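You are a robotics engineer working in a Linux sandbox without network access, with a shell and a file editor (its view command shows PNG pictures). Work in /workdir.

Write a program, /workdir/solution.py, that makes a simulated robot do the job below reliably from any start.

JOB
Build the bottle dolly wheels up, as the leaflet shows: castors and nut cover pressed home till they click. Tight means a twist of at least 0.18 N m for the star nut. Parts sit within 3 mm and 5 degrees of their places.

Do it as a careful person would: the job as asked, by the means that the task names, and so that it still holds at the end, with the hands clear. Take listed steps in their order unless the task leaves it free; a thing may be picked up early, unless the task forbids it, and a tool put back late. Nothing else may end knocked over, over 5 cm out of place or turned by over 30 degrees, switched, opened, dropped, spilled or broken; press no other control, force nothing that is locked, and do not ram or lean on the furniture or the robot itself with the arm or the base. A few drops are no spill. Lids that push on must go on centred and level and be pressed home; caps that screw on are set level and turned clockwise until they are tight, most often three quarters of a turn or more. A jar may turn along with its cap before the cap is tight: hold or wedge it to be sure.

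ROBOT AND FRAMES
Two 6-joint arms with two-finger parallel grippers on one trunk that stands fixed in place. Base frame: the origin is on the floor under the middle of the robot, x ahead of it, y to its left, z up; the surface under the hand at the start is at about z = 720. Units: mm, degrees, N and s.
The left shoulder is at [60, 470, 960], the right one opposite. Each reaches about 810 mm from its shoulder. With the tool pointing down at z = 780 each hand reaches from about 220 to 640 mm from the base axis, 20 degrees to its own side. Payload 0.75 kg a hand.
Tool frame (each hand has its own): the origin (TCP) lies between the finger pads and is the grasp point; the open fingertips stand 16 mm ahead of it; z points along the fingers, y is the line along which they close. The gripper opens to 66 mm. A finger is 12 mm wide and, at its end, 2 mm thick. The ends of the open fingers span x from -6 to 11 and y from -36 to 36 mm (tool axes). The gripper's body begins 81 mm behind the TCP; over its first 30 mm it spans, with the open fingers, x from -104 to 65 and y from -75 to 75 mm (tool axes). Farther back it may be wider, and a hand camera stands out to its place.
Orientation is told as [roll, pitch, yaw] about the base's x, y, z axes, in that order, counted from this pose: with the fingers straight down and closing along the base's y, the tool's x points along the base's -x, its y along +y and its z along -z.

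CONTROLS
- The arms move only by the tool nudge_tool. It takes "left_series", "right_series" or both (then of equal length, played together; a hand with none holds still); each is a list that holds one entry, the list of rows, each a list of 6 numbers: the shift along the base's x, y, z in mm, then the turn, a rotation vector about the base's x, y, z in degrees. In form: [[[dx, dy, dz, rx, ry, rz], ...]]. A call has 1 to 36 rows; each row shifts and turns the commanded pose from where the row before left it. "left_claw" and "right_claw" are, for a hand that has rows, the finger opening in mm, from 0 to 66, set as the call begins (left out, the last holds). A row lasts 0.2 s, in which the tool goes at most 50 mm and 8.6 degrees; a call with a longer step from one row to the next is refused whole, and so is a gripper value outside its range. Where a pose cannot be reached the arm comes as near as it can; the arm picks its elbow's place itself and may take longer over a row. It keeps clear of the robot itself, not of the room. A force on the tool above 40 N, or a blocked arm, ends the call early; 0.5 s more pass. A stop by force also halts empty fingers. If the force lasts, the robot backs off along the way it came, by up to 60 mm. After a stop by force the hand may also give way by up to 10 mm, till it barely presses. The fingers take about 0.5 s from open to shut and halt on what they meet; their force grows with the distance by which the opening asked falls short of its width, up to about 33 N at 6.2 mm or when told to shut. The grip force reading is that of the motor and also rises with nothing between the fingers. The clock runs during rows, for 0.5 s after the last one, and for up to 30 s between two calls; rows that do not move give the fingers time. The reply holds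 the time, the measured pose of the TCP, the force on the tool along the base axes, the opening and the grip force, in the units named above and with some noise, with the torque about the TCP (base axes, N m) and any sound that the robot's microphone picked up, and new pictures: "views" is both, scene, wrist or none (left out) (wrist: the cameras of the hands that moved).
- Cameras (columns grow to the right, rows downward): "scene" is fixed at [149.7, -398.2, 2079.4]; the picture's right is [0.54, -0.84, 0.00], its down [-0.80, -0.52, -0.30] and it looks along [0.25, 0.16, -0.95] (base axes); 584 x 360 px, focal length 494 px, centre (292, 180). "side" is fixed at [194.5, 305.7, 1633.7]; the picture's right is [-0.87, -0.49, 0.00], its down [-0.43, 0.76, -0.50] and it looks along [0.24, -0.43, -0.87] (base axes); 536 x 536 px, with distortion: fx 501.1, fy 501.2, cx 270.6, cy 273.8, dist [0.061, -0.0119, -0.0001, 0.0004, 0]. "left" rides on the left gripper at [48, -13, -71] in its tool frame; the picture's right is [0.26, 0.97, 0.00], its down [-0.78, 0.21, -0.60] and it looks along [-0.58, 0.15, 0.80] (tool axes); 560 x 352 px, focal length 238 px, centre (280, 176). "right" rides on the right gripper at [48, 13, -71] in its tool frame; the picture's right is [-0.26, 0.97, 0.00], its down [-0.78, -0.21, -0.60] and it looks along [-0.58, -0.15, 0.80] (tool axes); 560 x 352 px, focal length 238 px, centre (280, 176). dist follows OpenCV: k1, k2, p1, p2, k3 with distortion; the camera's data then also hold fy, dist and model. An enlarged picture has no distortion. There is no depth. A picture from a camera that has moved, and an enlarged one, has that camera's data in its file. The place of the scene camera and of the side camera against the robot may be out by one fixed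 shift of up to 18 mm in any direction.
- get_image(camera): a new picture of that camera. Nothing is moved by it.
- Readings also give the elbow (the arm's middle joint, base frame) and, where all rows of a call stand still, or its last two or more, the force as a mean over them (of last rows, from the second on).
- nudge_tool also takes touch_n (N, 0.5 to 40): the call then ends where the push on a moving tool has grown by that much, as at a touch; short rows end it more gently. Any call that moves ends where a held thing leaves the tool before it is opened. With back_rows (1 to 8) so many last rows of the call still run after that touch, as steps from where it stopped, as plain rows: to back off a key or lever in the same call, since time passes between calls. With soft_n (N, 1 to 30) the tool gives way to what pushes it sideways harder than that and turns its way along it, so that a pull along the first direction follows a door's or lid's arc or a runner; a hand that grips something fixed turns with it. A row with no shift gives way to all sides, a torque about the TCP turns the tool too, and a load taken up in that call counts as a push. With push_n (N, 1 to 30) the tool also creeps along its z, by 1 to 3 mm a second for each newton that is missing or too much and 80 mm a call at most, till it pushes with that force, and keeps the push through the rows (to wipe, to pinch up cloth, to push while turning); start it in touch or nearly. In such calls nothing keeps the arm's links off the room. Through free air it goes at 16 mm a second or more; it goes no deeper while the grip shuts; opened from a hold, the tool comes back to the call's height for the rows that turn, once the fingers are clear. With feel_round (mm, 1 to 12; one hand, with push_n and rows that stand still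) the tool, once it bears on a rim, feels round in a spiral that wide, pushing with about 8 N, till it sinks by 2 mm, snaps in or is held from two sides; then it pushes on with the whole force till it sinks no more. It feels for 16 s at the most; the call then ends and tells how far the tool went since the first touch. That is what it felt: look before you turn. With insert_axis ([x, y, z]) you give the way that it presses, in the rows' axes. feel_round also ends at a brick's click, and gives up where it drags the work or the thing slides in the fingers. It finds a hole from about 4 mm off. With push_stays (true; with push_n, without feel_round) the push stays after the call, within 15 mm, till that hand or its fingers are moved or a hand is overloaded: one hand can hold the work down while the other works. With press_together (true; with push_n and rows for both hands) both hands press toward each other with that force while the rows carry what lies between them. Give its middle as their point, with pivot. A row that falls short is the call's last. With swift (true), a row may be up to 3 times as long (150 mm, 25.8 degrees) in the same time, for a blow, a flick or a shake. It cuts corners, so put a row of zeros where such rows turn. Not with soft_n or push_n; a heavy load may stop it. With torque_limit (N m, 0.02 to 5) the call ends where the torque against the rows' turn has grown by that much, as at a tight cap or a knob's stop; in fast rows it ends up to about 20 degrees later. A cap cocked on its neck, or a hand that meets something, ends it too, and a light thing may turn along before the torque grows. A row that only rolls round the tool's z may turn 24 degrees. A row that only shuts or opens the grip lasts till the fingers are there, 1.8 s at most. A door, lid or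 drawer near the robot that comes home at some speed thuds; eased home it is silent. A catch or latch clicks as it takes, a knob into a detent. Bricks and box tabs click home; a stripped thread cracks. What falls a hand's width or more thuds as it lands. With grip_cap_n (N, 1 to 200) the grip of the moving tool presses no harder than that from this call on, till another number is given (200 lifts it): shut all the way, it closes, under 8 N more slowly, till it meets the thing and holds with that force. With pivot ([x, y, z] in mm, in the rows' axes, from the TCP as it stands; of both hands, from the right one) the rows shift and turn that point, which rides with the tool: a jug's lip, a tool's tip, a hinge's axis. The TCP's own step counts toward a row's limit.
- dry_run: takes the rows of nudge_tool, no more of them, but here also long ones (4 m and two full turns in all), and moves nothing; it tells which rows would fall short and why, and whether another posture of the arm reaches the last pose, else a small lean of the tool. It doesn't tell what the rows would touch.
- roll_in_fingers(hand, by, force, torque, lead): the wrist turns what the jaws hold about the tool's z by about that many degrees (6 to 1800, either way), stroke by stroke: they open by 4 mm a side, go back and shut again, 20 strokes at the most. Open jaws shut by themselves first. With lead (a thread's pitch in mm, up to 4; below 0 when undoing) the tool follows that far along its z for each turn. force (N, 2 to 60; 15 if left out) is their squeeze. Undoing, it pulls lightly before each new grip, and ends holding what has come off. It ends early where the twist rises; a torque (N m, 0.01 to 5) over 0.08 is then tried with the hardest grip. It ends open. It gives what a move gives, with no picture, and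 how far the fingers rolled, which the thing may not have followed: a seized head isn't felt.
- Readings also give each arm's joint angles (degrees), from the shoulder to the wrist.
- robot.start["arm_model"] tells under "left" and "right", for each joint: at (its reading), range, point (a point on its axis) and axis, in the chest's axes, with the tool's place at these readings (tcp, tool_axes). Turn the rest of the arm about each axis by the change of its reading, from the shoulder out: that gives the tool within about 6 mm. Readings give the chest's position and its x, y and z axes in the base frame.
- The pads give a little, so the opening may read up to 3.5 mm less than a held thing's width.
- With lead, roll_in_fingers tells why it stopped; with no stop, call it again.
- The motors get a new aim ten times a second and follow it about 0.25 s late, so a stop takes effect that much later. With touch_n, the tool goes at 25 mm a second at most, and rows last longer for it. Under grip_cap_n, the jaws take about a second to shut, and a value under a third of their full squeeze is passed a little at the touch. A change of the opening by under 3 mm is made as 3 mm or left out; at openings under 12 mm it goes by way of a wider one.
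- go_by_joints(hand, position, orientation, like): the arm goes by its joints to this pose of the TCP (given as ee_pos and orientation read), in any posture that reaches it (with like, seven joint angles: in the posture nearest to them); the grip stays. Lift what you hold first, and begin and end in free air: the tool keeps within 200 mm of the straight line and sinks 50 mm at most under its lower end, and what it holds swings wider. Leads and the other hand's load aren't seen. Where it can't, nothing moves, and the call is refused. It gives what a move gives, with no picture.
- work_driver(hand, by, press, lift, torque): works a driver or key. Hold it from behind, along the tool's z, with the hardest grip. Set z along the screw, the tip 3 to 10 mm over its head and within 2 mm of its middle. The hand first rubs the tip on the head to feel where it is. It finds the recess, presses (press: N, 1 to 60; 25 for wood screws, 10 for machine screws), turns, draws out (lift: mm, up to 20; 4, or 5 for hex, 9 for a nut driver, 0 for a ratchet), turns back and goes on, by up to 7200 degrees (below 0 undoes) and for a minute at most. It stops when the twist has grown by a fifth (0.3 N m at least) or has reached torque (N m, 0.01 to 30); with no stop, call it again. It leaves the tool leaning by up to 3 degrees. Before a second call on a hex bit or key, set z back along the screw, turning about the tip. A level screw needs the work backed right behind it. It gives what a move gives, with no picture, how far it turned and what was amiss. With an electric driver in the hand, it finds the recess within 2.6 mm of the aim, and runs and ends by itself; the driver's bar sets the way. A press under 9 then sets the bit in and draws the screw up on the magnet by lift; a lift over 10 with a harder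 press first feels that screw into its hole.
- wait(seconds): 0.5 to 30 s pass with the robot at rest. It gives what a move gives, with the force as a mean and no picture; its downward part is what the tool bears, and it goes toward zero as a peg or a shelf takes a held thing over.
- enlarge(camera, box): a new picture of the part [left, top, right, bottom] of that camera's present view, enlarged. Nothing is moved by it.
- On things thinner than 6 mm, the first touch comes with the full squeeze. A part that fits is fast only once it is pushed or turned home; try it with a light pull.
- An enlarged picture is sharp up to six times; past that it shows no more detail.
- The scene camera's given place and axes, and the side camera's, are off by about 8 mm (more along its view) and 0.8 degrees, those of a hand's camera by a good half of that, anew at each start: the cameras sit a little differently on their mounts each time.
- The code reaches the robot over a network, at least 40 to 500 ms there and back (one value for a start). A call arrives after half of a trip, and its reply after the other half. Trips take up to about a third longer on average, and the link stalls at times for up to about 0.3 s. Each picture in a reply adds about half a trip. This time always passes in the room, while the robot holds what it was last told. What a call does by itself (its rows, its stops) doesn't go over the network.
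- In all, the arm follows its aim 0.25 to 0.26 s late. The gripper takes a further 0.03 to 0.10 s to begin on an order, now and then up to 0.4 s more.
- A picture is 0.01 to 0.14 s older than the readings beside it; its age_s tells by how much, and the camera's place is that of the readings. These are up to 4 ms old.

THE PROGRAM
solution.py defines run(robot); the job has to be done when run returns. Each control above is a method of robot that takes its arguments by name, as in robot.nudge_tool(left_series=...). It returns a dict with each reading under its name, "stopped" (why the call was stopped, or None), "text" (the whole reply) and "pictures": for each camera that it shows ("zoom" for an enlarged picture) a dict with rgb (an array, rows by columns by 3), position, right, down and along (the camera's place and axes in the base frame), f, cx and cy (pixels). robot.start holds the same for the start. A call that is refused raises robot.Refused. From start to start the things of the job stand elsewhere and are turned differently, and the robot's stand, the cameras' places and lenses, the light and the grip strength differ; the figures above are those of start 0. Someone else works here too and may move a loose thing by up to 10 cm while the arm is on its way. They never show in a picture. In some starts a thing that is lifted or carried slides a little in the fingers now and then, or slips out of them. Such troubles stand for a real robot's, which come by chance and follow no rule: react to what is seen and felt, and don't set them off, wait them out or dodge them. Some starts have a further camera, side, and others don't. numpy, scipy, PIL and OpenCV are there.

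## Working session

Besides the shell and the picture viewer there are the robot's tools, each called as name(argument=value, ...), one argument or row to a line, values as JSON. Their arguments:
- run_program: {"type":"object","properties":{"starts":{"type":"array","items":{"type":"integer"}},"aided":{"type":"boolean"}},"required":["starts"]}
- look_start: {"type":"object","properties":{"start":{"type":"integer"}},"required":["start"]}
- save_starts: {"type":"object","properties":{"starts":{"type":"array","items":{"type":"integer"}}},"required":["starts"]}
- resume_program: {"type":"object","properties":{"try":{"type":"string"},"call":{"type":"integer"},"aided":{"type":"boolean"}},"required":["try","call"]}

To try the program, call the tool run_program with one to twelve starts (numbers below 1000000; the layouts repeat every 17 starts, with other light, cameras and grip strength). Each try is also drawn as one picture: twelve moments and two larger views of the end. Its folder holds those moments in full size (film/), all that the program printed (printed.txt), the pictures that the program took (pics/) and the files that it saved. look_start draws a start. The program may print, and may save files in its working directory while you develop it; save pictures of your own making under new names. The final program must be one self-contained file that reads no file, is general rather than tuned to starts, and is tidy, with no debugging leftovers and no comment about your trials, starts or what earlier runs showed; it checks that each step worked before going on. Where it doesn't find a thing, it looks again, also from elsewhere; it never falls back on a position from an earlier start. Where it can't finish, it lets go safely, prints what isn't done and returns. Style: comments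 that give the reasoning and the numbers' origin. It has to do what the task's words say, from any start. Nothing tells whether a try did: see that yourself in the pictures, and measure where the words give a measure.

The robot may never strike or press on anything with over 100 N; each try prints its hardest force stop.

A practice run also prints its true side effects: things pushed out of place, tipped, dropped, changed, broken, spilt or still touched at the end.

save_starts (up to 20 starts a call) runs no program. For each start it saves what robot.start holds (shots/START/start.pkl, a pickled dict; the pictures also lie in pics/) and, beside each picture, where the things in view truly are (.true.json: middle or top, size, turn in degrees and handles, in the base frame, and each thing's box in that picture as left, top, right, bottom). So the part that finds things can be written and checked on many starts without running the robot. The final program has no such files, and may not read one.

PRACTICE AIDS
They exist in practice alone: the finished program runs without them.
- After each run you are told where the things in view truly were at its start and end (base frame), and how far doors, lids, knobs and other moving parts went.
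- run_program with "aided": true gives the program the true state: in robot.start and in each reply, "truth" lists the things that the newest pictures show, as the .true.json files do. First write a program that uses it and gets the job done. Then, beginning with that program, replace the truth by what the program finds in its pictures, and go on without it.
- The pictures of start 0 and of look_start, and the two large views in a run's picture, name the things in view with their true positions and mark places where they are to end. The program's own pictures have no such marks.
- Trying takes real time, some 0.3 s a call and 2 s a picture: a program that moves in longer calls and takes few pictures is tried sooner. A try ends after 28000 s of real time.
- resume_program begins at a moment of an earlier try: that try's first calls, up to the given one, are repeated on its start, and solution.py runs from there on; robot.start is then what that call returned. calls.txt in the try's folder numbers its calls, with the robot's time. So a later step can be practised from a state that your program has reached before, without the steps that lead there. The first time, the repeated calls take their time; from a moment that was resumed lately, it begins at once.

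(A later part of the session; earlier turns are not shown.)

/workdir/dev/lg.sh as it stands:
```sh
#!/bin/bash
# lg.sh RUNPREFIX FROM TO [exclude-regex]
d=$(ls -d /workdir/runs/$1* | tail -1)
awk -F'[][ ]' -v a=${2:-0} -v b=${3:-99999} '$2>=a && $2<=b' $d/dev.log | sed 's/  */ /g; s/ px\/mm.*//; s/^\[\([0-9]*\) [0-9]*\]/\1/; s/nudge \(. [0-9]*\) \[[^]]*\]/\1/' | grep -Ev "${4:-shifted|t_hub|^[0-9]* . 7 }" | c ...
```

```bash
cd /workdir; cat src/i_handle.py
```

```text
# ---------------------------------------------------------------------------------------------
# Picking up and putting down.
# ---------------------------------------------------------------------------------------------

class Grips:
    """Ways to hold a part: the tool's poses in the part's frame and what each costs, with the
    part's width between the fingers and their opening on the way there. Flat faces can only slide
    and turn between the pads."""

    def __init__(self, girth, opening, choices, flat=False):
        self.girth, self.opening, self.flat = girth, opening, flat
        self.tools, self.costs = (np.array(column) for column in zip(*choices))

    def bite(self):
        """The space that the fingertips sweep as they close."""
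        return Shape([(box((-6, 6), (-self.opening / 2, self.opening / 2), (8, 16)), 'dark')], spacing=1.0)

    def only(self, choices):
        return Grips(self.girth, self.opening, choices, self.flat)


def backed(tool, distance):
    return tool @ pose([0, 0, -distance])


def from_above(point, turn, lean=0, roll=0):
    """With lean below 0 the fingers point away from the camera's side."""
    return pose(point, rz(turn) @ ry(lean) @ rx(roll) @ DOWN_AXES)


def by_the_middle(heights, turns, leans, rolls=(0,)):
    """Grips with the fingertips, which stand 16 mm ahead of the tool's point, at the first of these
    heights or, for want of room, at a later one."""
    return [(backed(from_above((0, 0, height + 5 + abs(lean) / 14), turn, lean, roll), 11),
             (lean / 15) ** 2 + (roll / 6) ** 2 + 1.5 * k)
            for k, height in enumerate(heights) for turn in turns for lean in leans for roll in rolls]


def by_the_stem(opening, leans, shorts):
    """Grips across a castor's stem, with the tool's point short of it by so many mm."""
    return Grips(11, opening, [(pose((0, 0, 5), rz(around) @ ry(90))
                                @ backed(from_above((0, 0, 0), turn, side * lean), short),
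                                (lean / 20) ** 2 + (short - 5) / 5)
                               for around in range(0, 360, 10) for turn, side in ((0, 1), (180, -1))
                               for lean in leans for short in shorts])


BY_STUD = Grips(13, 40, by_the_middle((30,), range(0, 360, 15), range(-40, 41, 8)))
BY_BOSS = Grips(37.4, 56, by_the_middle((6,), range(0, 360, 15), range(-30, 31, 6)))
BY_FLANGE = Grips(45, 60, by_the_middle((2, 5, 7.5), range(0, 360, 12), range(-48, 49, 6), (0, -8, 8)))
UPRIGHT = Grips(45, 62, by_the_middle((1,), range(0, 360, 5), (0,)))
BY_RIM = Grips(28, 42, by_the_middle((2, 4.5), range(0, 360, 15), range(-36, 37, 6)))
BY_SIDES = Grips(30, 44, [(from_above((x, 0, 23), 180, lean), (lean / 20) ** 2 + (x + 5) / 30)
                          for x in (-5, 7, 20) for lean in range(-30, 11, 5)], flat=True)
BY_WAIST = Grips(30, 44, [(from_above((0, 0, 23), turn, lean), (lean / 20) ** 2)
                          for turn in (0, 180) for lean in range(-30, 31, 10)])
# Leaning across an arm holds it by its edges, which will do for carrying it.
ANYHOW = Grips(30, 48, [(from_above((x, 0, 23 + 0.3 * abs(roll)), turn, lean, roll),
                         (lean / 25) ** 2 + (roll / 10) ** 2 + abs(x) / 25)
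                        for x in (-25, 0, 25) for turn in (0, 180) for lean in range(-40, 41, 10)
                        for roll in range(-36, 37, 6)])
# The wheel is on the far side from the camera, which would else see nothing of the fork.
BY_EARS = Grips(27.8, 48, [(from_above((4, 0, 43), 0, lean), (lean / 15) ** 2) for lean in range(-25, 26, 5)],
                flat=True)
# The gripper leans away from the wheel, if at all, to leave room there for the other hand.
BY_STEM = by_the_stem(28, (0, 15, 30), (5, 9, 12))
BY_WHEEL = Grips(40, 51, [(pose(AXLE, rx(side * 90)) @ backed(from_above((0, 0, 0), turn + aside, lean, roll), short),
                           1 + (short - 10) / 4 + (roll / 15) ** 2 + (aside / 60) ** 2)
                          for side in (1, -1) for turn in (90, 270) for aside in range(-60, 61, 15)
                          for lean in range(-45, 46, 15) for roll in (-12, 0, 12) for short in (10, 14)])
# These only do for carrying a fallen castor: on the ears, on the fork's edges and across the wheel.
ROUGH = [Grips(27.8, 40, [(pose(point, ry(around)) @ backed(from_above((0, 0, 0), turn), short), (short - 5) / 6)
                          for point in ((3, 0, 36), AXLE) for around in range(-135, 136, 15)
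                          for turn in (0, 180) for short in (5, 11)]),
         Grips(25.8, 38, [(pose((0.8, 0, 25), rx(side * 90) @ ry(around))
                           @ backed(from_above((0, 0, 0), turn, lean), short),
                           (short - 10) / 5 + (around / 20) ** 2)
                          for side in (1, -1) for around in (-20, 0, 20) for turn in (90, 270)
                          for lean in range(-45, 46, 15) for short in (10, 16, 22)]),
         BY_WHEEL]
# The last resort for one that lies hard by a tray's rim: aslant on as little as 6 mm of the ears,
# or on the stem's end with the fingers barely open.
SLIGHT = [Grips(27.8, 40, [(pose(point, ry(around)) @ backed(from_above((0, 0, 0), turn, 0, roll), short),
                            (short - 5) / 4 + (roll / 12) ** 2)
                           for point in ((3, 0, 36), AXLE) for around in range(-135, 136, 15) for turn in (0, 180)
                           for short in (5, 11, 16, 20) for roll in range(-24, 25, 12)]),
          by_the_stem(22, range(-15, 46, 15), (9, 13))]
TIP_GAP = 5.0


def on_top(opening, height, leans=(0,)):
    """For pressing with the fingertips, which stand TIP_GAP over a face at this height."""
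    return Grips(opening, opening, [(backed(from_above((0, 0, height + TIP_GAP + abs(lean) / 10), turn, lean), 16),
                                     (lean / 20) ** 2) for turn in range(0, 360, 15) for lean in leans])


# The fingertips stand astride the nut's knob, and astride the wheel so that it cannot roll away.
ON_TOP = {ARM: on_top(14, DECK, range(-48, 49, 8)), NUT: on_top(21, 14.5, range(-48, 49, 8)), COVER: on_top(14, 10),
          CASTOR: Grips(18, 18, [(from_above((AXLE[0], 0, 86 + TIP_GAP), turn), 0) for turn in (90, 270)])}
# The ways in which a thing may be moved out of a corner, and how far: a finger's thickness and some room.
COMPASS, NUDGE = rz(np.arange(30, 361, 30))[:, :, 0], 18.0


class Handler(Surveyor):
    def clear_at(self, hand, tool, openings, ignore=(), extra=()):
        """The room for the gripper at a pose and on its way in."""
        obstacles = self.obstacles(hand, ignore) + list(extra)
        return min(self.gap(hand.fingers(backed(tool, back), opening) + hand.body(hand.joints(backed(tool, back))),
                            obstacles, 6) for back, opening in itertools.product((0, 15, 35), openings))

    def choose(self, hand, thing, grips, targets=None):
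        """The best of these grips on a thing with which it can be taken to one of the targets
        (poses for the thing), as (cost, tool in the thing's frame); None if there is none."""
        tools = thing.pose @ grips.tools
        costs = (grips.costs + hand.strain(tools) + hand.strain(backed(tools, 55))
                 + 0.1 * travel_time(hand.joints(tools), hand.q) + (angle_between(tools[:, :3, 2], -UP) / 45) ** 4)
        # A quick test against the table and the robot's deck spares most of the full ones.
        body = np.vstack([place(at, thinned(shape.skin, 150))
                          for shape, at in hand.fingers(pose(), grips.opening) + [(PALM, pose())]])
        points = body @ np.swapaxes(tools[:, :3, :3], 1, 2) + tools[:, None, :3, 3]
        inside = [((points > solid.min(0)) & (points < solid.max(0))).all(2) for solid in ROBOT_DECK.corners]
        costs[np.any(inside + [points[..., 2] < TABLE], (0, 2))] = np.inf
        for failed in thing.failed:
            costs += 3 * np.exp(-np.sum((grips.tools - failed) ** 2 * [4, 4, 4, 0.01], (1, 2)))
        if targets is not None:
            ends = np.array(targets)[None] @ grips.tools[:, None]
            later = (hand.strain(ends) + hand.strain(shifted(ends, 50 * UP))
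                     + 0.1 * travel_time(hand.joints(ends), hand.joints(tools)[:, None]))
            costs = costs + later.min(1)
        obstacles, best = self.obstacles(hand), None
        trays = [(tray.shape, tray.pose) for tray in self.all(TRAY) + self.all(RACK)]
        for k in cheapest(costs, 400):
            if best and costs[k] > best[0]:
                break
            # A tray's thin rim must not get between the fingers, which would take the tray along.
            room = self.gap([(grips.bite, tools[k])], trays, 4)
            if room <= 1 or self.gap(hand.fingers(tools[k], grips.opening) + [(PALM, tools[k])], obstacles, 2) <= 1:
                continue
            room = min(room, self.clear_at(hand, tools[k], [grips.opening]),
                       self.clear_at(hand, tools[k], [grips.girth], [thing]))
            cost = costs[k] + (4 - min(room, 4)) ** 2 / 3
            if room > 1 and (best is None or cost < best[0]) and (targets is None or any(
                    self.clear_at(hand, ends[k, j], [grips.girth + 12], [thing]) > 1 for j in cheapest(later[k], 6))):
                best = cost, grips.tools[k]
        return best

    def usable(self, hand, thing, grips):
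        """Those of the grips that a hand can take on a thing as it lies, if any, with their costs there."""
        choices = [self.choose(hand, thing, grips.only([one])) for one in zip(grips.tools, grips.costs)]
        choices = [choice for choice in choices if choice]
        return grips.only([(tool, cost - min(c for c, _ in choices)) for cost, tool in choices]) if choices else grips

    def reach_for(self, hand, thing, grips, grip):
        """Brings the open fingers round a thing, after a last look at it from just before."""
        skin = place(inv(grip), thing.shape.skin)
        mouth = max(20 - skin[(np.abs(skin[:, :2]) < [14, 40]).all(1), 2].min(), 3)
        self.go(hand, hand.joints(backed(thing.pose @ grip, max(55, mouth + 10))), 2, grips.opening)
        before = thing.pose
        if not self.locate(hand, thing):
            raise Lost(thing)
        if np.linalg.norm(offset(thing.pose, before, grip[:3, 3]) / [8, 8, 8, 8, 8, 8]) > 1:
            raise Setback(f'the {thing.kind.name} was not where it had been')
        tool, hand.clicked = thing.pose @ grip, False
        step = hand.line_up(tool, tool[:3, 2], mouth, within=1.0)
        free = hand.force
        hand.check(hand.shift(step))
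        miss = tool[:3, 3] - hand.tool[:3, 3]
        if np.linalg.norm(miss) > 4.5 and (free - hand.force) @ tool[:3, 2] < 4:  # only friction held it back
            hand.check(hand.shift(miss))
            miss = tool[:3, 3] - hand.tool[:3, 3]
        if np.linalg.norm(miss) > 6:
            hand.shift(-tool[:3, 2] * mouth)
            raise Setback(f'the fingers did not get round the {thing.kind.name}')
        if miss @ tool[:3, 2] > 1:
            hand.check(hand.shift(tool[:3, 2] * (miss @ tool[:3, 2])))

    def close_on(self, hand, thing, grips, grip):
        hold = inv(hand.tool) @ thing.pose
        hand.grip(0)
        if not -5 < hand.width - grips.girth < 6:
            hand.grip(grips.opening)
            hand.shift(-hand.tool[:3, 2] * 40)
            raise Setback(f'the fingers did not get hold of the {thing.kind.name}')
        hand.load, hand.girth, hand.grips, hand.meant = thing, hand.width, grips, grip
        hand.hold = hand.squared(hold)

    def measure_hold(self, hand):
        """Finds how the load sits in the fingers, which shift it as they close and may let it slide.
        As it must be there, a lower bar will do: the dark parts show few edges from so near, and
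        glare may hide the colour."""
        thing, picture, flat = hand.load, hand.picture(hand.load.surround(6)), hand.grips.flat
        hold = hand.squared(hand.hold) if flat else hand.hold
        doubt = np.kron(np.eye(2), hand.tool[:3, :3]) * ((4, 0.7, 4, 1, 5, 0.8) if flat else (3, 3, 3, 4, 4, 4))
        slips = [[np.zeros(6)], np.vstack([np.eye(6), -np.eye(6)])[::2] * [7, 7, 7, 12, 12, 12]]
        best, spread = Sighting(thing.pose), doubt @ doubt.T
        for steps in slips:
            guesses, capture = [hand.tool @ moved(hold, step, inv(hold)[:3, 3]) for step in steps], 4
            if hand.grips is BY_EARS:
                guesses, capture = [castor_from_behind(picture, guesses, spread)], 0
            if hand.grips is BY_WHEEL:  # the fork swings freely about the axle
                guesses += [guesses[0] @ pose(AXLE, ry(turn)) @ pose(-AXLE) for turn in range(12, 360, 12)]
            best = max(best, self.examine(picture, thing.shape, guesses, spread, thing, capture),
                       key=lambda sighting: sighting.score - 0.02 * (sighting is not best))
            if best.edges > 0.66 or steps is not slips[0] and best.edges > 0.58:
                break
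        found = best.edges + max(best.colour, 0.5) / 4 > 0.68
        if found:
            thing.pose, hand.hold = best.pose, inv(hand.tool) @ best.pose
        return found

    def grasp(self, hand, things, grips, targets=None):
        """Looks at whichever of the things is the easiest to take to one of the targets, and shuts
        the fingers on it."""
        for thing in things[:1] if len(things) == 1 else self.by_ease(hand, things, grips, targets):
            if not self.inspect(hand, thing):
                raise Lost(thing)
            choice = self.choose(hand, thing, grips, targets)
            if choice:
                thing.source = thing.pose
                thing.failed.append(choice[1])
                self.reach_for(hand, thing, grips, choice[1])
                self.close_on(hand, thing, grips, choice[1])
                thing.failed.clear()
                return
        if grips in (ANYHOW, BY_FLANGE, BY_RIM):  # there is no other way to take these parts
            self.drag(hand, things, grips, targets)
        raise NoGrip(f'the {hand.side} hand finds no grip on the {things[0].kind.name}')

    def by_ease(self, hand, things, grips, targets):
        choices = [(self.choose(hand, thing, grips, targets), thing) for thing in things]
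        return [thing for _, thing in sorted((c for c in choices if c[0]), key=lambda c: c[0][0] - 9 * c[1].stray)]

    def lift(self, hand, height=40):
        """Lifts the load straight up, and then if need be out from under the robot's deck."""
        start = hand.tool
        ends = [hand.joints(shifted(start, (ahead, 0, height))) for ahead in (0, 20, 40)]
        deck = [self.gap([(hand.load.shape, hand.tool_at(q) @ hand.hold)], [(ROBOT_DECK, pose())], 12) for q in ends]
        hand.follow(hand.straight(shifted(start, min(height, 24) * UP), 8) + [ends[np.argmax(deck)]], pace=10, rest=1)
        self.measure_hold(hand)

    def let_go(self, hand, back=45):
        before = hand.tool
        hand.relax()
        if hand.load in self.things and np.linalg.norm((hand.tool - before)[:3, 3]) > 10:
            raise Setback(f'the {hand.load.kind.name} has come off its support')
        opening, hand.load = hand.girth + 16, None
        hand.grip(opening)
        hand.follow(hand.straight(backed(hand.tool, back), 10), pace=15, rest=1)

    def meeting(self, giver, taker, grips):
        """Where the giver should hold its load, and by which of the grips the taker should get it
        there. Both hands point down as far as they can, and keep low in case it falls."""
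        aloft = pose(2 * TABLE * UP)  # whether the fingers miss each other does not depend on where they meet
        holding = giver.fingers(aloft @ inv(giver.hold)) + [(PALM, aloft @ inv(giver.hold))]
        rooms = np.array([self.gap(taker.fingers(tool, grips.opening) + taker.fingers(tool, grips.girth)
                                   + [(PALM, tool)], holding, 4) for tool in aloft @ grips.tools])
        fares = grips.costs + np.where(rooms > 0.5, (4 - rooms) ** 2 / 3, np.inf)
        places = box(range(270, 480, 50), range(-160, 161, 40), range(810, 980, 40))
        turns, options = Rotation.random(4000, random_state=0).as_matrix(), []
        for j in cheapest(fares, 3):
            pointing = np.array([inv(giver.hold)[:3, 2], grips.tools[j, :3, 2]])
            poses = pose(places[:, None], turns[((turns @ pointing.T)[:, 2] < -0.35).all(1)]).reshape(-1, 4, 4)
            tools, takes = poses @ inv(giver.hold), poses @ grips.tools[j]
            costs = (fares[j] + (poses[:, 2, 3] - TABLE) / 120 + giver.strain(tools) + giver.strain(backed(tools, 45))
                     + taker.strain(takes) + taker.strain(backed(takes, 80)))
            options += [(costs[k], giver.joints(tools[k]), takes[k], grips.tools[j]) for k in cheapest(costs, 400)]
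        for _, q, take, grip in sorted(options, key=lambda option: option[0]):
            if (self.room(giver, q) >= ROOM and self.room(taker, taker.joints(take), grips.opening) >= ROOM
                    and self.clear_at(taker, take, [grips.opening], [giver.load], giver.body(q)) > 4):
                return q, grip
        raise Setback('the hands cannot meet')

    def hand_over(self, giver, grips, target):
        """Passes the load to the other hand, by one of the grips with which that gets to the target."""
        taker, thing, ends = self.other(giver), giver.load, target @ grips.tools
        later = 2 * (taker.strain(ends) + taker.strain(shifted(ends, 50 * UP)))
        for _ in range(3):
            self.park(taker)
            posture, grip = self.meeting(giver, taker, grips.only(zip(grips.tools, grips.costs + later)))
            self.go(giver, posture, 2)
            # The arms may disagree by some mm up here, so the taker goes by its own looks.
            self.go(taker, taker.joints(backed(thing.pose @ grip, 75)), 2, grips.opening)
            if not self.locate(taker, thing):
                giver.grip(0)
                giver.check(True)
                raise Setback(f'the {thing.kind.name} is not to be seen in the {giver.side} hand')
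            take = thing.pose @ grip  # it may hang so that the hands have to meet otherwise
            if (max(taker.strain(take), taker.strain(backed(take, 75))) < 1.2
                    and self.clear_at(taker, take, [grips.opening], [thing]) > 0):
                break
        self.reach_for(taker, thing, grips, grip)
        self.close_on(taker, thing, grips, grip)
        giver.load = None
        self.let_go(giver)
        self.park(giver)

    def put_down(self, hand, targets):
        """Sets the load on the table or a tray, at the handiest of the targets."""
        thing, tools = hand.load, np.reshape(targets, (-1, 4, 4)) @ inv(hand.hold)
        costs = (hand.strain(tools) + hand.strain(shifted(tools, 40 * UP))
                 + 0.1 * travel_time(hand.joints(tools), hand.q))
        best = next((k for k in cheapest(costs, 40) if self.clear_at(hand, tools[k], [hand.girth + 12]) > -2), None)
        if best is None:
            raise Setback(f'there is no room to put down the {thing.kind.name}')
        self.go(hand, hand.joints(shifted(tools[best], 30 * UP)))
        step = hand.line_up(shifted(tools[best], -3 * UP), -UP, 9, within=2.0)
        if hand.force[2] < HELD_UP:  # else it has touched down already
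            hand.check(hand.shift(step, pace=3))
        self.let_go(hand)
        thing.pose = pose([*thing.pose[:2, 3], targets[best][2, 3]], targets[best][:3, :3])

    def drag(self, hand, things, grips, targets):
        """With the fingertips on its top, draws one of the things to where it can be gripped: out of a
        corner, from under the robot's deck or into reach."""
        options = []
        for thing in things:
            start, tips = thing.pose, self.choose(hand, thing, ON_TOP[thing.kind])
            for way in COMPASS if tips else ():
                thing.pose = shifted(start, NUDGE * way)
                choice = self.choose(hand, thing, grips, targets)
                options += [(choice[0], thing, tips[1], NUDGE * way)] if choice else []
            thing.pose = start
        if not options:
            raise NoGrip(f'the {things[0].kind.name} cannot be got at')
        _, thing, grip, step = min(options, key=lambda option: option[0])
        self.reach_for(hand, thing, ON_TOP[thing.kind], grip)
        hand.shift(-TIP_GAP * UP, pace=2.5)
        tool = hand.tool
        hand.check(hand.press([shifted(tool, share * step) for share in (0, 0.5, 1)], 6, pace=3))
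        thing.pose = shifted(thing.pose, (hand.tool - tool)[:3, 3] * [1, 1, 0])
        hand.relax()
        hand.follow(hand.straight(backed(hand.tool, 40), 10), pace=15, rest=1)

    def shove(self, hand, thing, sorts):
        """With the shut fingertips behind it, pushes a thing to where one of these sorts of grip can
        be had. It must not run into anything else."""
        start, centre, skin, options = thing.pose, thing.centre, place(thing.pose, thing.shape.skin), []
        for way in COMPASS:
            rear = centre + way * ((skin - centre) @ way)[np.abs((skin - centre) @ np.cross(UP, way)) < 8].min()
            tips = Grips(2, 2, [(inv(start) @ backed(from_above(rear - gap * way, heading(way) + turn, lean), 16),
                                 gap / 4 + abs(lean) / 10)
                                for gap in (8, 12, 16) for turn in (-90, 90) for lean in (0, -20, 20)])
            behind, thing.pose = self.choose(hand, thing, tips), shifted(start, NUDGE * way)
            overlap = sum(np.mean(t.shape.depth(place(inv(t.pose), skin + NUDGE * way)) > 3)
                          for t in self.things if t is not thing)
            options += [(behind[0] + choice[0] + 300 * overlap, way, rear, tips, behind[1])
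                        for choice in (self.choose(hand, thing, grips) for grips in sorts if behind) if choice]
            thing.pose = start
        if not options:
            raise NoGrip(f'the {thing.kind.name} cannot be got at')
        _, way, rear, tips, grip = min(options, key=lambda option: option[0])
        self.reach_for(hand, thing, tips, grip)
        hand.shift(way * (NUDGE + way @ (rear - place(hand.tool, (0, 0, 16)))), pace=3, touch_n=12)
        hand.shift(-5 * way)
        hand.follow(hand.straight(backed(hand.tool, 50), 10), pace=15, rest=1)
        thing.pose = shifted(thing.pose, NUDGE / 2 * way)  # it turns as it goes

    def pick_up(self, hand, things, grips, targets=None):
        """Picks up one of the things, unless the hand holds one already."""
        if not hand.load:
            self.park(self.other(hand))
            self.grasp(hand, things, grips, targets)
            self.lift(hand)

    def move(self, hand, things, grips, targets):
        self.pick_up(hand, things, grips, targets)
        self.put_down(hand, targets)
```

```bash
cd /workdir; W=200 dev/lg.sh 064_start12 74 93 | grep -v 'TEXT stops'; W=200 dev/lg.sh 064_start9 46 64 | grep -v 'TEXT stops'
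```

```text
74 fit#40 tray e0.77 w0.72 c0.94 s0.31 [ 310.6 -388.5 735.9] yaw -0.2 tilt 0.1
74 fit#41 plate e0.83 w0.83 c0.98 s0.78 [ 238.5 -338.6 733.6] yaw -0.9 tilt 0.5
74 fit#42 nut e0.69 w0.62 c0.95 s0.28 [ 197.3 -450.8 734.5] yaw 60.7 tilt 2.4
74 fit#43 cover e0.00 w0.00 c0.00 s0.00 [0. 0. 5.] yaw 0.0 tilt 0.0
74 RESULT seen True [ 256. -390. 743.]
75 r 10 {'right_claw': 66.0} -> [454.5, -437.7, 818.1] F [1.1, 0.7, 2.8] M [-0.01, 0.1, 0.02] w 65.9 
76 fit#44 castor e0.67 w0.64 c0.77 s1.00 [ 479.4 -438.6 738.2] yaw 154.7 tilt 90.5
77 fit#45 tray e0.65 w0.54 c0.95 s0.26 [ 308.4 -387.1 734.3] yaw 0.1 tilt 0.1
77 fit#46 castor e0.77 w0.74 c0.76 s0.97 [ 423.4 -418.1 766. ] yaw -0.1 tilt 0.2
78 r 22 {'right_claw': 66.0} -> [234.7, -456.7, 798.0] F [1.0, 1.5, 1.9] M [-0.06, 0.05, -0.04] w 65.9 
79 fit#47 nut e0.68 w0.64 c0.91 s0.94 [ 200.6 -450.2 738. ] yaw 59.6 tilt 0.3
80 fit#48 tray e0.00 w0.00 c0.00 s0.00 [ 0. 0. 12.] yaw 0.0 tilt 0.0
80 fit#49 plate e0.00 w0.00 c0.00 s0.00 [0. 0. 7.5] yaw 0.0 tilt 0.0
80 fit#50 cover e0.72 w0.66 c1.00 s1.00 [ 276.6 -428.1 731.5] yaw -0.2 tilt 2.9
80 fit#51 castor e0.70 w0.65 c0.68 s0.77 [ 257. -390.3 742.5] yaw -19.6 tilt 68.0
80 > drag right
81 r 6 {'right_claw': 21.0} -> [226.5, -458.9, 813.5] F [0.9, -0.7, -2.1] M [0.03, -0.05, 0.01] w 20.9 
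82 fit#52 nut e0.76 w0.74 c0.87 s0.98 [ 200.7 -450. 738.8] yaw 60.4 tilt 1.0
83 r 9 -> [203.8, -455.7, 768.0] F [1.5, 0.5, 1.6] M [0.0, 0.04, 0.08] w 20.9 
84 r 8 -> [204.9, -456.2, 769.9] F [0.9, 0.3, 2.3] M [-0.01, 0.06, -0.02] w 20.9 
84 lined up [-3.17 -1.13 -5.91 0.21 -0.32 -0.43] step [-2.71 -0.13 -6.14]
85 r 2 -> [201.9, -456.4, 764.2] F [1.2, 0.8, 2.1] M [0.03, 0.06, 0.02] w 20.9 
86 r 4 -> [201.0, -456.5, 759.4] F [-0.7, 0.8, 2.3] M [-0.02, 0.03, 0.03] w 20.9 
87 r 13 -> [221.8, -455.2, 758.9] F [-2.4, 0.4, 1.8] M [0.03, -0.02, 0.0] w 20.9 
88 r 2 -> [222.7, -455.1, 759.5] F [-2.1, -0.6, 0.0] M [0.02, -0.1, -0.01] w 20.9 
89 r 6 -> [241.7, -454.1, 796.8] F [-0.7, 0.6, -3.3] M [0.01, -0.05, -0.05] w 20.9 
90 r 3 {'right_claw': 66.0} -> [257.9, -455.7, 806.8] F [-1.8, 0.2, 0.2] M [-0.03, -0.08, 0.02] w 65.9 
91 fit#53 nut e0.15 w0.10 c0.55 s1.00 [ 217.3 -449.8 739.6] yaw 55.1 tilt 1.2
91 fit#54 nut e0.62 w0.61 c0.87 s0.89 [ 200.5 -450.1 738.2] yaw 59.8 tilt 0.3
92 fit#55 tray e0.67 w0.59 c0.84 s0.19 [ 313. -390. 732.7] yaw -0.1 tilt 0.0
92 fit#56 plate e0.00 w0.00 c0.00 s0.00 [0. 0. 7.5] yaw 0.0 tilt 0.0
92 fit#57 cover e0.70 w0.67 c1.00 s0.98 [ 276. -428.3 733.1] yaw -0.1 tilt 3.0
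92 fit#58 castor e0.63 w0.61 c0.66 s0.76 [ 256.7 -390.6 743.9] yaw -21.1 tilt 67.8
92 RESULT moved star nut [ 201. -450. 738.] [20.8 1.6 0.8] [-0.1 0.1 0.2] tilt 0
92 RESULT nut ok
93 r 8 -> [263.0, -638.2, 1060.8] F [0.1, 1.4, -2.2] M [-0.04, -0.02, -0.08] w 65.9 
46 fit#26 castor e0.75 w0.67 c0.96 s0.94 [ 605.1 -410.1 762.3] yaw -5.1 tilt 0.5
46 STEP take_stock 41s cpu 13s
46 CHECKPOINT take_stock 46
47 r 25 {'right_claw': 66.0} -> [633.6, -303.1, 829.3] F [-7.7, -2.7, 0.6] M [0.08, -0.03, -0.03] w 66.0 
48 fit#27 castor e0.74 w0.73 c0.91 s1.00 [ 645.4 -320.7 749.3] yaw 177.6 tilt 90.7
49 fit#28 tray e0.81 w0.79 c0.96 s0.26 [ 488.6 -365.4 731.8] yaw -5.1 tilt 0.0
50 r 14 {'right_claw': 66.0} -> [395.9, -403.9, 805.1] F [0.8, 1.0, 1.7] M [0.01, 0.11, 0.05] w 66.0 
51 fit#29 nut e0.71 w0.67 c0.93 s0.65 [ 374.6 -430.7 736.2] yaw 13.9 tilt 1.6
52 fit#30 tray e0.67 w0.66 c0.82 s0.30 [ 493.2 -367.8 732.6] yaw -6.0 tilt 0.0
52 fit#31 plate e0.86 w0.83 c0.98 s0.66 [ 422.2 -319.3 731.3] yaw 0.7 tilt 1.3
52 fit#32 cover e0.92 w0.85 c0.99 s0.40 [ 449.2 -438. 728.1] yaw -1.9 tilt 1.8
52 > drag right
53 r 5 {'right_claw': 21.0} -> [388.7, -419.6, 813.7] F [4.2, 0.7, -2.3] M [-0.03, 0.07, 0.08] w 21.1 
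54 fit#33 nut e0.72 w0.71 c0.97 s0.94 [ 374.7 -431. 736.2] yaw 13.0 tilt 0.8
55 r 9 -> [386.6, -424.7, 765.6] F [0.5, -0.2, 2.1] M [0.03, 0.05, 0.04] w 21.1 
55 lined up [-1.89 -1.16 -4.97 0.05 0.18 -0.26] step [-0.47 -0.46 -5.16]
56 r 2 -> [386.2, -424.9, 759.5] F [1.1, 0.1, 2.3] M [0.0, 0.07, 0.02] w 21.1 
57 r 4 -> [385.8, -425.0, 755.1] F [1.0, -0.3, 1.4] M [0.02, 0.06, 0.03] w 21.1 
58 r 11 -> [396.4, -418.9, 753.9] F [-3.6, -1.5, 4.5] M [0.02, -0.02, 0.08] w 21.1 
59 r 2 -> [396.5, -418.8, 753.9] F [1.3, 0.1, 2.9] M [-0.03, 0.05, 0.0] w 21.1 
60 r 6 -> [399.6, -415.6, 792.1] F [-0.4, -0.9, -2.9] M [-0.03, -0.03, -0.01] w 21.1 
61 r 5 {'right_claw': 66.0} -> [406.0, -396.7, 806.5] F [-4.0, -2.0, 1.6] M [0.03, -0.05, -0.08] w 65.8 
62 fit#34 nut e0.79 w0.78 c0.93 s1.00 [ 384.7 -424.6 736.2] yaw 13.3 tilt 1.5
63 fit#35 tray e0.66 w0.57 c0.84 s0.33 [ 493.9 -367.8 732.9] yaw -5.1 tilt 0.1
63 fit#36 plate e0.85 w0.81 c0.98 s0.62 [ 421.9 -319.7 731.2] yaw 0.8 tilt 0.9
63 fit#37 cover e0.94 w0.91 c0.99 s0.65 [ 449. -438.2 728. ] yaw -1.9 tilt 2.3
63 RESULT moved star nut [ 375. -431. 736.] [10.7 5.8 0.1] [10.1 6.1 0. ] tilt 1
63 RESULT nut ok
64 r 13 -> [259.7, -638.8, 1059.2] F [2.5, -2.5, 2.1] M [-0.08, 0.0, 0.06] w 65.8 
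```

```bash
cd /workdir; cat src/e_hand.py; sed -n 1,145p src/c_parts.py
```

```text
# ---------------------------------------------------------------------------------------------
# The arms. Link lengths and joint ranges are those of robot.start["arm_model"].
# ---------------------------------------------------------------------------------------------

SHOULDERS = {'left': np.array([60.0, 470.0, 960.0]), 'right': np.array([60.0, -470.0, 960.0])}
UPPER_ARM, FOREARM_LENGTH, HAND_LENGTH = np.array([60.0, 0.0, 300.0]), 300.0, 199.7
# The ranges less a margin, which also keeps the elbow and the wrist from standing straight.
LOWEST, HIGHEST = np.array([-120, -45, 26, -150, 14, -171]), np.array([120, 67, 150, 150, 120, 171])
# How far each joint trails its aim because of friction, as measured in free air.
PLAY = np.array([0.22, 0.6, 0.45, 0.14, 0.12, 0.3])
STIFFNESS = np.array([60, 265, 227, 10, 37, 10])  # N m per radian
HELD_UP = 10.0  # N; on the way down the joints' friction reads as 4 N at the most


class Setback(Exception):
    """A step did not work; it may be worth another attempt."""


class NoGrip(Setback):
    """A hand cannot get at a thing as it lies."""


class Lost(Setback):
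    """A thing has left the fingers, or is not to be seen near its last place."""

    def __init__(self, thing):
        super().__init__(f'lost track of the {thing.kind.name}')
        self.thing = thing


def forearm(side, q):
    """The forearm's pose, with its origin at the wrist."""
    upper = rz(q[..., 0]) @ ry(q[..., 1])
    lower = upper @ ry(q[..., 2])
    return pose(SHOULDERS[side] + upper @ UPPER_ARM + lower[..., 2] * FOREARM_LENGTH, lower)


def forward(side, q):
    wrist = pose(axes=rz(q[..., 3]) @ ry(q[..., 4]) @ rz(q[..., 5]))
    return forearm(side, q) @ wrist @ pose([0, 0, HAND_LENGTH])


def inverse(side, t):
    """The joint angles, elbow up and wrist bent down, for tool poses. Where a pose is too far,
    the elbow comes out straight, which is outside its range."""
    w = t[..., :3, 3] - t[..., :3, 2] * HAND_LENGTH - SHOULDERS[side]
    upper, kink = np.linalg.norm(UPPER_ARM), np.arctan2(UPPER_ARM[0], UPPER_ARM[2])
    cosine = (np.sum(w * w, -1) - upper ** 2 - FOREARM_LENGTH ** 2) / (2 * upper * FOREARM_LENGTH)
    bend = np.arccos(np.clip(cosine, -1, 1))
    pitch = (np.arctan2(np.hypot(w[..., 0], w[..., 1]), w[..., 2])
             - np.arctan2(FOREARM_LENGTH * np.sin(bend), upper + FOREARM_LENGTH * np.cos(bend)))
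    a, b, c = heading(w), np.degrees(pitch - kink), np.degrees(bend + kink)
    m = np.swapaxes(rz(a) @ ry(b + c), -1, -2) @ t[..., :3, :3]
    return np.stack([a, b, c, heading(m[..., 2]), np.degrees(np.arccos(np.clip(m[..., 2, 2], -1, 1))),
                     heading(m[..., 2, :] * [-1, 1, 1])], -1)


def sag(q):
    """How far its own weight bends the shoulder and the elbow, as measured in free air."""
    upper, lower = np.sin(np.radians([q[1] + 11, q[1] + q[2]]))
    return np.array([0, 0.9 * upper + 0.42 * lower, 0.47 * lower, 0, 0, 0])


def bend(side, q, force):
    """How far beyond a posture the joints must aim for the tool to push with a force there."""
    levers = (forward(side, q + 0.01 * np.eye(6)) - forward(side, q))[:, :3, 3] / np.radians(0.01)
    return np.degrees(levers @ force / 1000 / STIFFNESS)


def strain(q):
    """A cost for postures near the ends of the joints' ranges; infinite beyond them."""
    room = np.minimum(q - LOWEST, HIGHEST - q) / [10, 8, 16, 30, 20, 12]
    return np.where((room > 0).all(-1), np.sum(np.clip(1 - room, 0, 1) ** 2, -1), np.inf)


class Hand:
    """One arm. q is what its joints read; the true angles are q + offsets, and base is a
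    shift that makes it agree with the other arm. aim is the posture that its motors were last
    given, from which the next rows are counted."""

    def __init__(self, robot, side):
        self.robot, self.side = robot, side
        self.offsets, self.base, self.calibrated = np.zeros(6), np.zeros(3), False
        # The thing in the fingers, its pose in the tool's frame and its width between them; the
        # sort of grip, and the one that was meant.
        self.load, self.hold, self.girth, self.grips, self.meant = None, None, 0.0, None, None
        self.clicked = False  # whether a click was heard since it last reached for a thing
        self.lens, self.bias, self.pairs = dict(robot.start['pictures'][side]), np.zeros(3), []
        self.take(robot.start)
        self.reconcile(camera_pose(self.lens))
        self.mount = self.given_mount  # the camera's true pose in the tool's frame
        self.aim, self.opening = self.q - sag(self.q), self.width

    def take(self, reply):
        """Takes over the readings of a reply."""
        axes = Rotation.from_euler('xyz', reply[self.side + '_orientation'], degrees=True).as_matrix()
        self.reading = pose(reply[self.side + '_ee_pos'], axes @ DOWN_AXES)
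        self.read(shifted(self.reading, self.bias))
        self.width = reply[self.side + '_grip_width']
        self.force = np.array(reply[self.side + '_wrist_force'])
        self.moment = np.array(reply[self.side + '_moment'])
        self.stopped = reply.get('stopped')
        self.clicked |= bool(re.search('heard:.*(snap|click)', reply.get('text', '')))

    def read(self, tool):
        self.q = inverse(self.side, tool)
        if self.load:
            self.load.pose = self.tool @ self.hold

    def reconcile(self, camera):
        """The readings and the camera's data tell the tool's place up to 1.5 mm apart, by a fixed and
        level bias. Pairs of both, with the hand turned in several ways, tell that bias from the
        camera's given place on the gripper."""
        self.pairs.append((self.reading[:3, :3], inv(self.reading) @ camera))
        turns, mounts = (np.array(column) for column in zip(*self.pairs))
        terms = np.vstack([np.c_[turn.T, np.eye(3)] for turn in turns] + [np.diag([0.1, 0.1, 1, 0, 0, 0])])
        self.bias, at = np.split(np.linalg.lstsq(terms, np.r_[mounts[:, :3, 3].ravel(), np.zeros(6)], rcond=None)[0], 2)
        self.given_mount = pose(at, Rotation.from_matrix(mounts[:, :3, :3]).mean().as_matrix())

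    @property
    def tool(self):
        return self.tool_at(self.q)

    def tool_at(self, q):
        return shifted(forward(self.side, q + self.offsets), self.base)

    def joints(self, tool):
        return inverse(self.side, shifted(tool, -self.base)) - self.offsets

    def strain(self, tool):
        q = self.joints(tool)
        return np.where(q[..., 2] + self.offsets[2] > 22, strain(q), np.inf)

    def play(self, aims, rest=0, opening=None, **options):
        """Sends the motors through these aims, then holds still for some rows. Returns whether
        all rows ran."""
        poses = forward(self.side, np.array([self.aim, *aims]))
        rows = [np.round(offset(b, a, np.zeros(3)), 4).tolist() for a, b in zip(poses, poses[1:])]
        rows += [[0.0] * 6] * rest
        if opening is not None:
            self.opening = options[self.side + '_claw'] = float(np.clip(opening, 0, 66))
        for first in range(0, len(rows), 36):
            self.take(self.robot.nudge_tool(**{self.side + '_series': [rows[first:first + 36]]}, **options))
            if self.stopped:  # the robot then aims at where the hand is
                self.aim = self.q
                return False
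        self.aim = np.array([self.aim, *aims])[-1]
        return True

    def in_rows(self, aims, pace):
        """These aims with as many more between them as keep the rows within pace mm, and within
        the 8.6 degrees that a row may turn."""
        rows = [self.aim]
        for aim in aims:
            last = rows[-1]
            for count in itertools.count(1):
                part = np.linspace(last, aim, count + 1)
                poses = forward(self.side, part)
                turns = Rotation.from_matrix(poses[1:, :3, :3] @ np.swapaxes(poses[:-1, :3, :3], 1, 2))
                if (np.linalg.norm(np.diff(poses[:, :3, 3], axis=0), axis=1).max() <= pace
                        and np.degrees(turns.magnitude().max()) <= min(8.4, 2 + pace / 3)):
                    break
            rows += list(part[1:])
        return rows[1:]

    def follow(self, path, pace=45.0, rest=0, opening=None):
        """Goes through these postures in free air, aiming off by each joint's sag and play."""
        aims, last, lead = [], self.q, np.clip((self.aim + sag(self.q) - self.q) / PLAY, -1, 1)
        for q in path:
            lead = np.clip(lead + (q - last) / 0.15, -1, 1)
            aims.append(q - sag(q) + lead * PLAY)
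            last = q
        self.check(self.play(self.in_rows(aims, pace), rest, opening))
        # In free air the true aim is near the reading, even where the robot could not follow a row.
        self.aim = np.clip(self.aim, *(self.q - sag(self.q) + side * (3 * PLAY + 0.5) for side in (-1, 1)))

    def check(self, completed):
        if self.load and self.width < self.girth - 6:
            thing, self.load = self.load, None
            self.grip(self.girth + 16)
            raise Lost(thing)
        if not completed:
            raise Setback(f'the {self.side} hand was stopped: {self.stopped}')

    def straight(self, tool, step=25.0):
        """The postures along a straight line from here to a pose."""
        change = offset(tool, self.tool, np.zeros(3))
        count = int(max(np.linalg.norm(change[:3]) / step, np.linalg.norm(change[3:]) / 7)) + 1
        return [self.joints(moved(self.tool, change * k / count, np.zeros(3))) for k in range(1, count + 1)]

    def shift(self, *steps, pace=8.0, rest=1, **options):
        """Shifts the aim without turning it. Against something, each mm gives about a newton."""
        poses, at = [], forward(self.side, self.aim)
        for step in steps:
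            count = int(np.linalg.norm(step) / pace) + 1
            poses += [shifted(at, np.multiply(step, k / count)) for k in range(1, count + 1)]
            at = poses[-1]
        return self.play(inverse(self.side, np.array(poses)), rest, **options)

    def relax(self):
        """Aims at where the hand is, so that it neither pushes nor jumps when it lets go."""
        self.play(self.in_rows([self.q - sag(self.q)], 8.0), 1)

    def press(self, tools, push, pace=6.0, **options):
        """Goes through poses at which something holds the tool up, pushing down with a force.
        Aiming the tool deeper would also tilt it, as the shoulder gives more than the wrist; so
        each joint aims ahead by its own share."""
        aims = [q - sag(q) + bend(self.side, q, -push * UP) for q in self.joints(np.array(tools))]
        return self.play(self.in_rows(aims, pace), 2, **options)

    def axes_of_approach(self, tool, way):
        """Sideways, outward from the shoulder, and way itself, bent a little if that spares
        the elbow from dragging."""
        outward = unit(forearm(self.side, self.joints(tool))[:3, 3] - SHOULDERS[self.side])
        if abs(way @ outward) < 0.1:
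            way = unit(way - outward * (way @ outward))
        return np.array([unit(np.cross(outward, way)), unit(outward - way * (way @ outward)), way])

    def run_up(self, aim, axes):
        """Backs straight off and comes up to an aim. The swerve leaves the waist and the elbow free of
        tension, and the straight part takes up the shoulder's play."""
        stops = [shifted(aim, np.dot([swerve, swerve, -back], axes))
                 for back, swerve in ((22, -5), (22, -5), (16, 1.5), (12, 1.5), (8, 0), (4, 0), (0, 0))]
        here = forward(self.side, self.aim)
        clear = shifted(here, -axes[2] * np.clip(12 - axes[2] @ (aim - here)[:3, 3], 0, 12))
        aims = inverse(self.side, np.array([clear] + stops))
        self.check(self.play([*self.in_rows(aims[:2], 25.0), *aims[2:]]))

    def line_up(self, tool, way, distance, point=(0, 0, 0), within=0.5):
        """Gets ready to move a point of the tool into this pose, along way, from a distance.
        Returns the step that then remains.

        Friction lets the hand stop some mm off, and swallows small corrections or even reverses
        them. But the same run-up gives the same miss; so the hand repeats its run-up, aiming off
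        by the last miss."""
        axes = self.axes_of_approach(tool, way)
        start = shifted(tool, -axes[2] * distance)
        goal = self.joints(start)
        lead = np.clip((goal - self.joints(shifted(start, -8 * axes[2]))) / PLAY, -1, 1) * PLAY
        aim, gain = forward(self.side, goal - sag(goal) + lead), 1.0
        for attempt in range(8):
            self.run_up(aim, axes)
            miss = offset(start, self.tool, point)
            if self.force[2] > HELD_UP:  # aiming off would only press harder
                break
            if attempt < 2 and np.linalg.norm(miss[3:]) > 0.9:  # turns go in steps of over half a degree
                aim = moved(aim, miss, point)
            elif np.all(np.abs(axes[:2] @ miss[:3]) < np.array([1, 1.8]) * within * (1 + attempt / 6)):
                break
            else:  # run-ups scatter by 0.4 mm, so later misses count for less
                aim, gain = shifted(aim, gain * miss[:3]), max(0.4, 0.6 * gain)
        if abs(axes[2] @ miss[:3]) < 1.5:  # what was learnt here also serves the next moves
            self.aim = self.aim + 0.7 * (self.q - sag(self.q) + lead - self.aim)
        return axes[2] * (axes[2] @ offset(tool, self.tool, point)[:3])

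    def grip(self, opening):
        self.play([], 1, opening)

    def squared(self, hold):
        """The pads draw a part into their middle and square it to them."""
        point = self.meant[:3, 3]
        return moved(hold, offset(inv(self.meant), hold, point) * [0, 1, 0, 1, 0, 1], point)

    def fingers(self, tool=None, opening=None):
        tool, opening = self.tool if tool is None else tool, self.width if opening is None else opening
        return [(finger, tool @ pose([0, side * opening / 2, 0])) for finger, side in zip(FINGERS, (1, -1))]

    def body(self, q):
        return [(PALM, self.tool_at(q)), (FOREARM, shifted(forearm(self.side, q + self.offsets), self.base))]

    def picture(self, points):
        """A picture from this hand's camera, enlarged about these points. Its data tell the
        present pose."""
        data = enlarged(self.robot, self.side, self.lens, self.tool @ self.mount, points)
        if not self.calibrated:
            self.reconcile(camera_pose(data))
        self.read(camera_pose(data) @ inv(self.given_mount))
        return Picture(data, self.tool @ self.mount, self.fingers())


def enlarged(robot, name, lens, camera, points):
    """The part of a camera's view that holds these points. Enlarged pictures are free of
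    distortion and stay sharp up to six times."""
    size, v = np.array(lens['rgb'].shape[1::-1], float), place(inv(camera), points)
    pixels = np.clip(v[:, :2] / np.maximum(v[:, 2:], 5) * lens['f'] + [lens['cx'], lens['cy']], 0, size)
    half = size / 2 * np.clip(np.max(np.ptp(pixels, axis=0) / size), 1 / 6, 1)
    middle = np.clip((pixels.min(0) + pixels.max(0)) / 2, half, size - half)
    reply = robot.enlarge(camera=name, box=np.r_[middle - half, middle + half].round(1).tolist())
    return dict(reply['pictures']['zoom'], white=lens.get('white'))


# ---------------------------------------------------------------------------------------------
# The parts, with dimensions measured from close pictures. Each has its origin at the bottom, on
# its axis, and z up as it sits in the finished dolly.
# ---------------------------------------------------------------------------------------------

TABLE = 720.0  # as the task gives it; the calibration measures heights from here
TRAY_FLOOR, BLOCK_TOP = 4.0, 24.0
ARM_RADIUS, SOCKET_X, DOLLY_RADIUS = 88.4, 49.0, 152.4
DECK = 27.0  # the height of the hub's boss and of the mounted arms
STEM, AXLE = 18.0, np.array([10.0, 0.0, 52.0])  # of a castor


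def hub_solids():
    rim, half_slot = 62.0, 15.7
    solids = [lathe([(rim, 0), (rim, 5.2)], step=6), lathe([(16.9, 5.2), (16.9, 26.8)]),
              lathe([(6.5, 26.8), (6.5, 49.4), (5.6, 51)], step=15)]
    corner = np.degrees(np.arcsin(half_slot / rim))
    wedge = np.vstack([circle(rim, start=corner, end=72 - corner, step=6),
                       circle(half_slot / np.sin(np.radians(36)), start=36, end=36)])
    for k in range(5):
        solids += [prism(wedge, 5.2, 26.6) @ rz(72 * k).T,
                   lathe([(3.95, 5.2), (3.95, 23.3), (3.3, 24.6)], (42.2, 0), step=20) @ rz(72 * k).T]
    return [(s, 'grey') for s in solids], []


def arm_solids():
    outline = np.vstack([circle(15.3, (SOCKET_X, 0), -90, 90), [(-64.4, 15.3), (-64.4, -15.3)]])
    return ([(prism(outline, 5.2, DECK), 'blue'), (lathe([(15.3, 0), (15.3, 5.2)], (SOCKET_X, 0)), 'blue')],
            [((-46.2, 0, DECK), 4.5, UP), ((SOCKET_X, 0, DECK - 1.4), 5.6, UP)])


def plate_solids():
    return ([(lathe([(52, 0), (52, 4)], step=6), 'grey'), (lathe([(18.7, 4), (18.7, 15)]), 'grey')],
            [((0, 0, 15), 7.2, UP)])


def nut_solids():
    point = np.array([(0, 0), (14.9, 8.6), (22.3, 2), (22.3, -2), (14.9, -8.6)])
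    solids = [lathe([(23, 0), (23, 2)]), lathe([(6.5, 14.5), (6.5, 21)], step=15)]
    solids += [prism(point, 2, 14.5) @ rz(60 * k).T for k in range(6)]
    return [(s, 'dark') for s in solids], []


def cover_solids():
    return [(lathe([(14, 0), (14, 8.8), (13.8, 9.5), (13.2, 10)]), 'yellow')], []


def castor_solids():
    """The wheel trails towards +x and its axle lies along y."""
    axle = AXLE[::2]
    ear = np.vstack([circle(10.5, (7.8, 49.3), 0, 180, 15), [(-12, 25), (13.6, 25)]])
    tread = [(16.9 + 3.1 * np.cos(a), side * (6 + 3.1 * np.sin(a)))
             for a in np.radians([0, 22, 45, 68, 90]) for side in (1, -1)]
    sideways = [(prism(ear, 11.1, 13.8), 'dark'), (prism(ear, -11.1, -13.8), 'dark'),
                (lathe(tread, axle), 'tyre'), (lathe([(13.5, -9.5), (13.5, 9.5)], axle), 'yellow'),
                (lathe([(3, -14.8), (3, 14.8)], axle, 30), 'steel')]
    solids = [(corners @ rx(90).T, paint) for corners, paint in sideways]
    return solids + [(lathe([(4.3, 0), (5.5, 1.5), (5.5, STEM)], step=20), 'steel'),
                     (lathe([(13, STEM), (13, 23.6)], step=15), 'steel'),
                     (box((-12, 13.6), (-11.1, 11.1), (25, 27.7)), 'dark')], []


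def tray_solids():
    solids = [box((-155.5, 155.5), (-103.5, 103.5), (0, TRAY_FLOOR))]
    for side in (1, -1):
        solids += [box((side * 155.5, side * 153.5), (-103.5, 103.5), (TRAY_FLOOR, 11)),
                   box((-153.5, 153.5), (side * 103.5, side * 101.5), (TRAY_FLOOR, 11))]
    return [(s, 'brown') for s in solids], []


def rack_solids():
    """The tray that also holds the block with the castors' holes."""
    holes = [(34.7, -62), (34.7, 0), (34.7, 62), (106.5, -31), (106.5, 31)]
    return (tray_solids()[0] + [(box((9.4, 134.4), (-97.3, 97.3), (TRAY_FLOOR, BLOCK_TOP)), 'wood')],
            [((x, y, BLOCK_TOP), 6, UP) for x, y in holes])


class Kind:
    """A kind of thing: its model, how often it repeats in a turn about z (0: it is round), and
    its usual and its rare stances, each as groups of (turns, height of what it stands on)."""

    def __init__(self, name, model, spacing, repeats, usual, rare=(), crispness=1.0):
        self.name, self.model, self.repeats = name, model, repeats
        self.shape = Shape(*model, spacing, crispness)
        self.usual, self.rare = ([pose([0, 0, TABLE + floor - (self.shape.hull @ r[2]).min()], r)
                                  for turns, floor in groups for r in turns] for groups in (usual, rare))

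    def nearest_twin(self, where, like):
        """Of the poses that look the same as this one, the one nearest to another."""
        return nearest_turn(where, like, self.repeats)


def yawed(step, leans=(np.eye(3),), span=360):
    return [rz(a) @ lean for a in np.arange(0, span, step) for lean in leans]


LEVEL = [np.eye(3)]
LYING = yawed(15, [ry(tilt) @ rz(roll) for tilt in (70, 90, 110) for roll in range(0, 360, 30)])
HUB = Kind('hub', hub_solids(), 1.5, 5, [(yawed(8, span=72), 0)])
# A loose arm slopes by nearly 3 degrees, since its round end stands on the socket's boss.
ARM = Kind('arm', arm_solids(), 1.5, 1, [(yawed(6, [ry(-2.6)]), 3)],
           [(yawed(6, [rx(90), rx(-90), rx(180)]), 2), (yawed(6), 20), (yawed(6, [ry(12), ry(-14)]), 0)], 1.15)
PLATE = Kind('clamp plate', plate_solids(), 1.5, 0, [(LEVEL, 4)], [(LEVEL, 26), (yawed(30, [rx(12)]), 2)])
NUT = Kind('star nut', nut_solids(), 1.0, 6, [(yawed(12, span=60), 4)],
           [(yawed(12, span=60), 28), (yawed(30, [rx(158), rx(90)]), 2)])
COVER = Kind('nut cover', cover_solids(), 1.0, 0, [(LEVEL, 4)], [(LEVEL, 28), (yawed(20, [rx(90)], 180), 2)])
CASTOR = Kind('castor', castor_solids(), 1.0, 1, [(yawed(15), 6), (LYING, 2)], [(LYING, BLOCK_TOP)], 1.12)
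WHEEL, FORK = (Shape([solid for solid in CASTOR.model[0] if solid[1] in paints], spacing=1.0)
               for paints in (('tyre', 'yellow'), ('dark',)))
TRAY = Kind('arm tray', tray_solids(), 4.0, 2, [(yawed(4, span=180), 0)])
RACK = Kind('castor tray', rack_solids(), 4.0, 1, [(yawed(4), 0)], crispness=0.9)


def assembly(members):
    """The kind of thing that (kind, pose) pairs make together. With all its arms on, only a castor
    tells one of them from the next, which is too little for a fit to go by."""
    solids = [(place(at, corners), paint) for kind, at in members for corners, paint in kind.model[0]]
    holes = [(place(at, centre), radius, at[:3, :3] @ normal)
             for kind, at in members for centre, radius, normal in kind.model[1]]
    repeats = 5 if sum(kind is ARM for kind, _ in members) == 5 else 1
    return Kind('dolly', (solids, holes), 2.0, repeats, [(yawed(3), 0)])


# The gripper in its tool frame, from the task's figures and from pictures of it. A finger is a
# wedge whose inner face, at y = 0, leans outward behind the pad.
FINGER_CORNERS = np.vstack([box((-6, 6), (0, 2), (16,)), box((-11, 12), (0, 9), (-2,)),
                            box((-22, 25), (3, 24), (-40,)), box((-28, 33), (4, 27), (-52, -66)),
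                            box((-24, 28), (4, 27), (-80,))])
FINGERS = [Shape([(FINGER_CORNERS * [1, side, 1], 'dark')], spacing=2.5) for side in (1, -1)]
PALM = Shape([(box((-37, 37), (-79, 79), (-108, -78)), 'dark'),    # the fingers' rail
              (box((-40, 40), (-32, 32), (-235, -108)), 'dark'),   # the wrist
              (box((-113, -40), (-29, 29), (-153, -106)), 'dark'),  # the bracket behind
              (box((37, 69), (-26, 26), (-97, -70)), 'dark')],     # the camera
             spacing=6.0)
FOREARM = Shape([(box((-40, 40), (-40, 40), (-330, 30)), 'dark')], spacing=10.0)
# The deck that the arms stand on reaches out over the table's edge. The size of their feet and
# columns is that which dry runs keep clear.
ROBOT_DECK = Shape([(box((-260, 188), (-610, 610), (780, 836)), 'dark')]
                   + [(box((60 - half, 60 + half), (y - half, y + half), (836, top)), 'dark')
                      for y in (-470, 470) for half, top in ((106, 912), (72, 975))], spacing=60.0)
# The leaflet is an A3 card that leans back by 27 degrees; a somewhat steeper wall stands for it.
WALL_LEAN = 20.0
WALL = Shape([(box((0, 200), (-330, 330), (-100, 330)) @ ry(WALL_LEAN).T, 'white')], spacing=60.0)
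```

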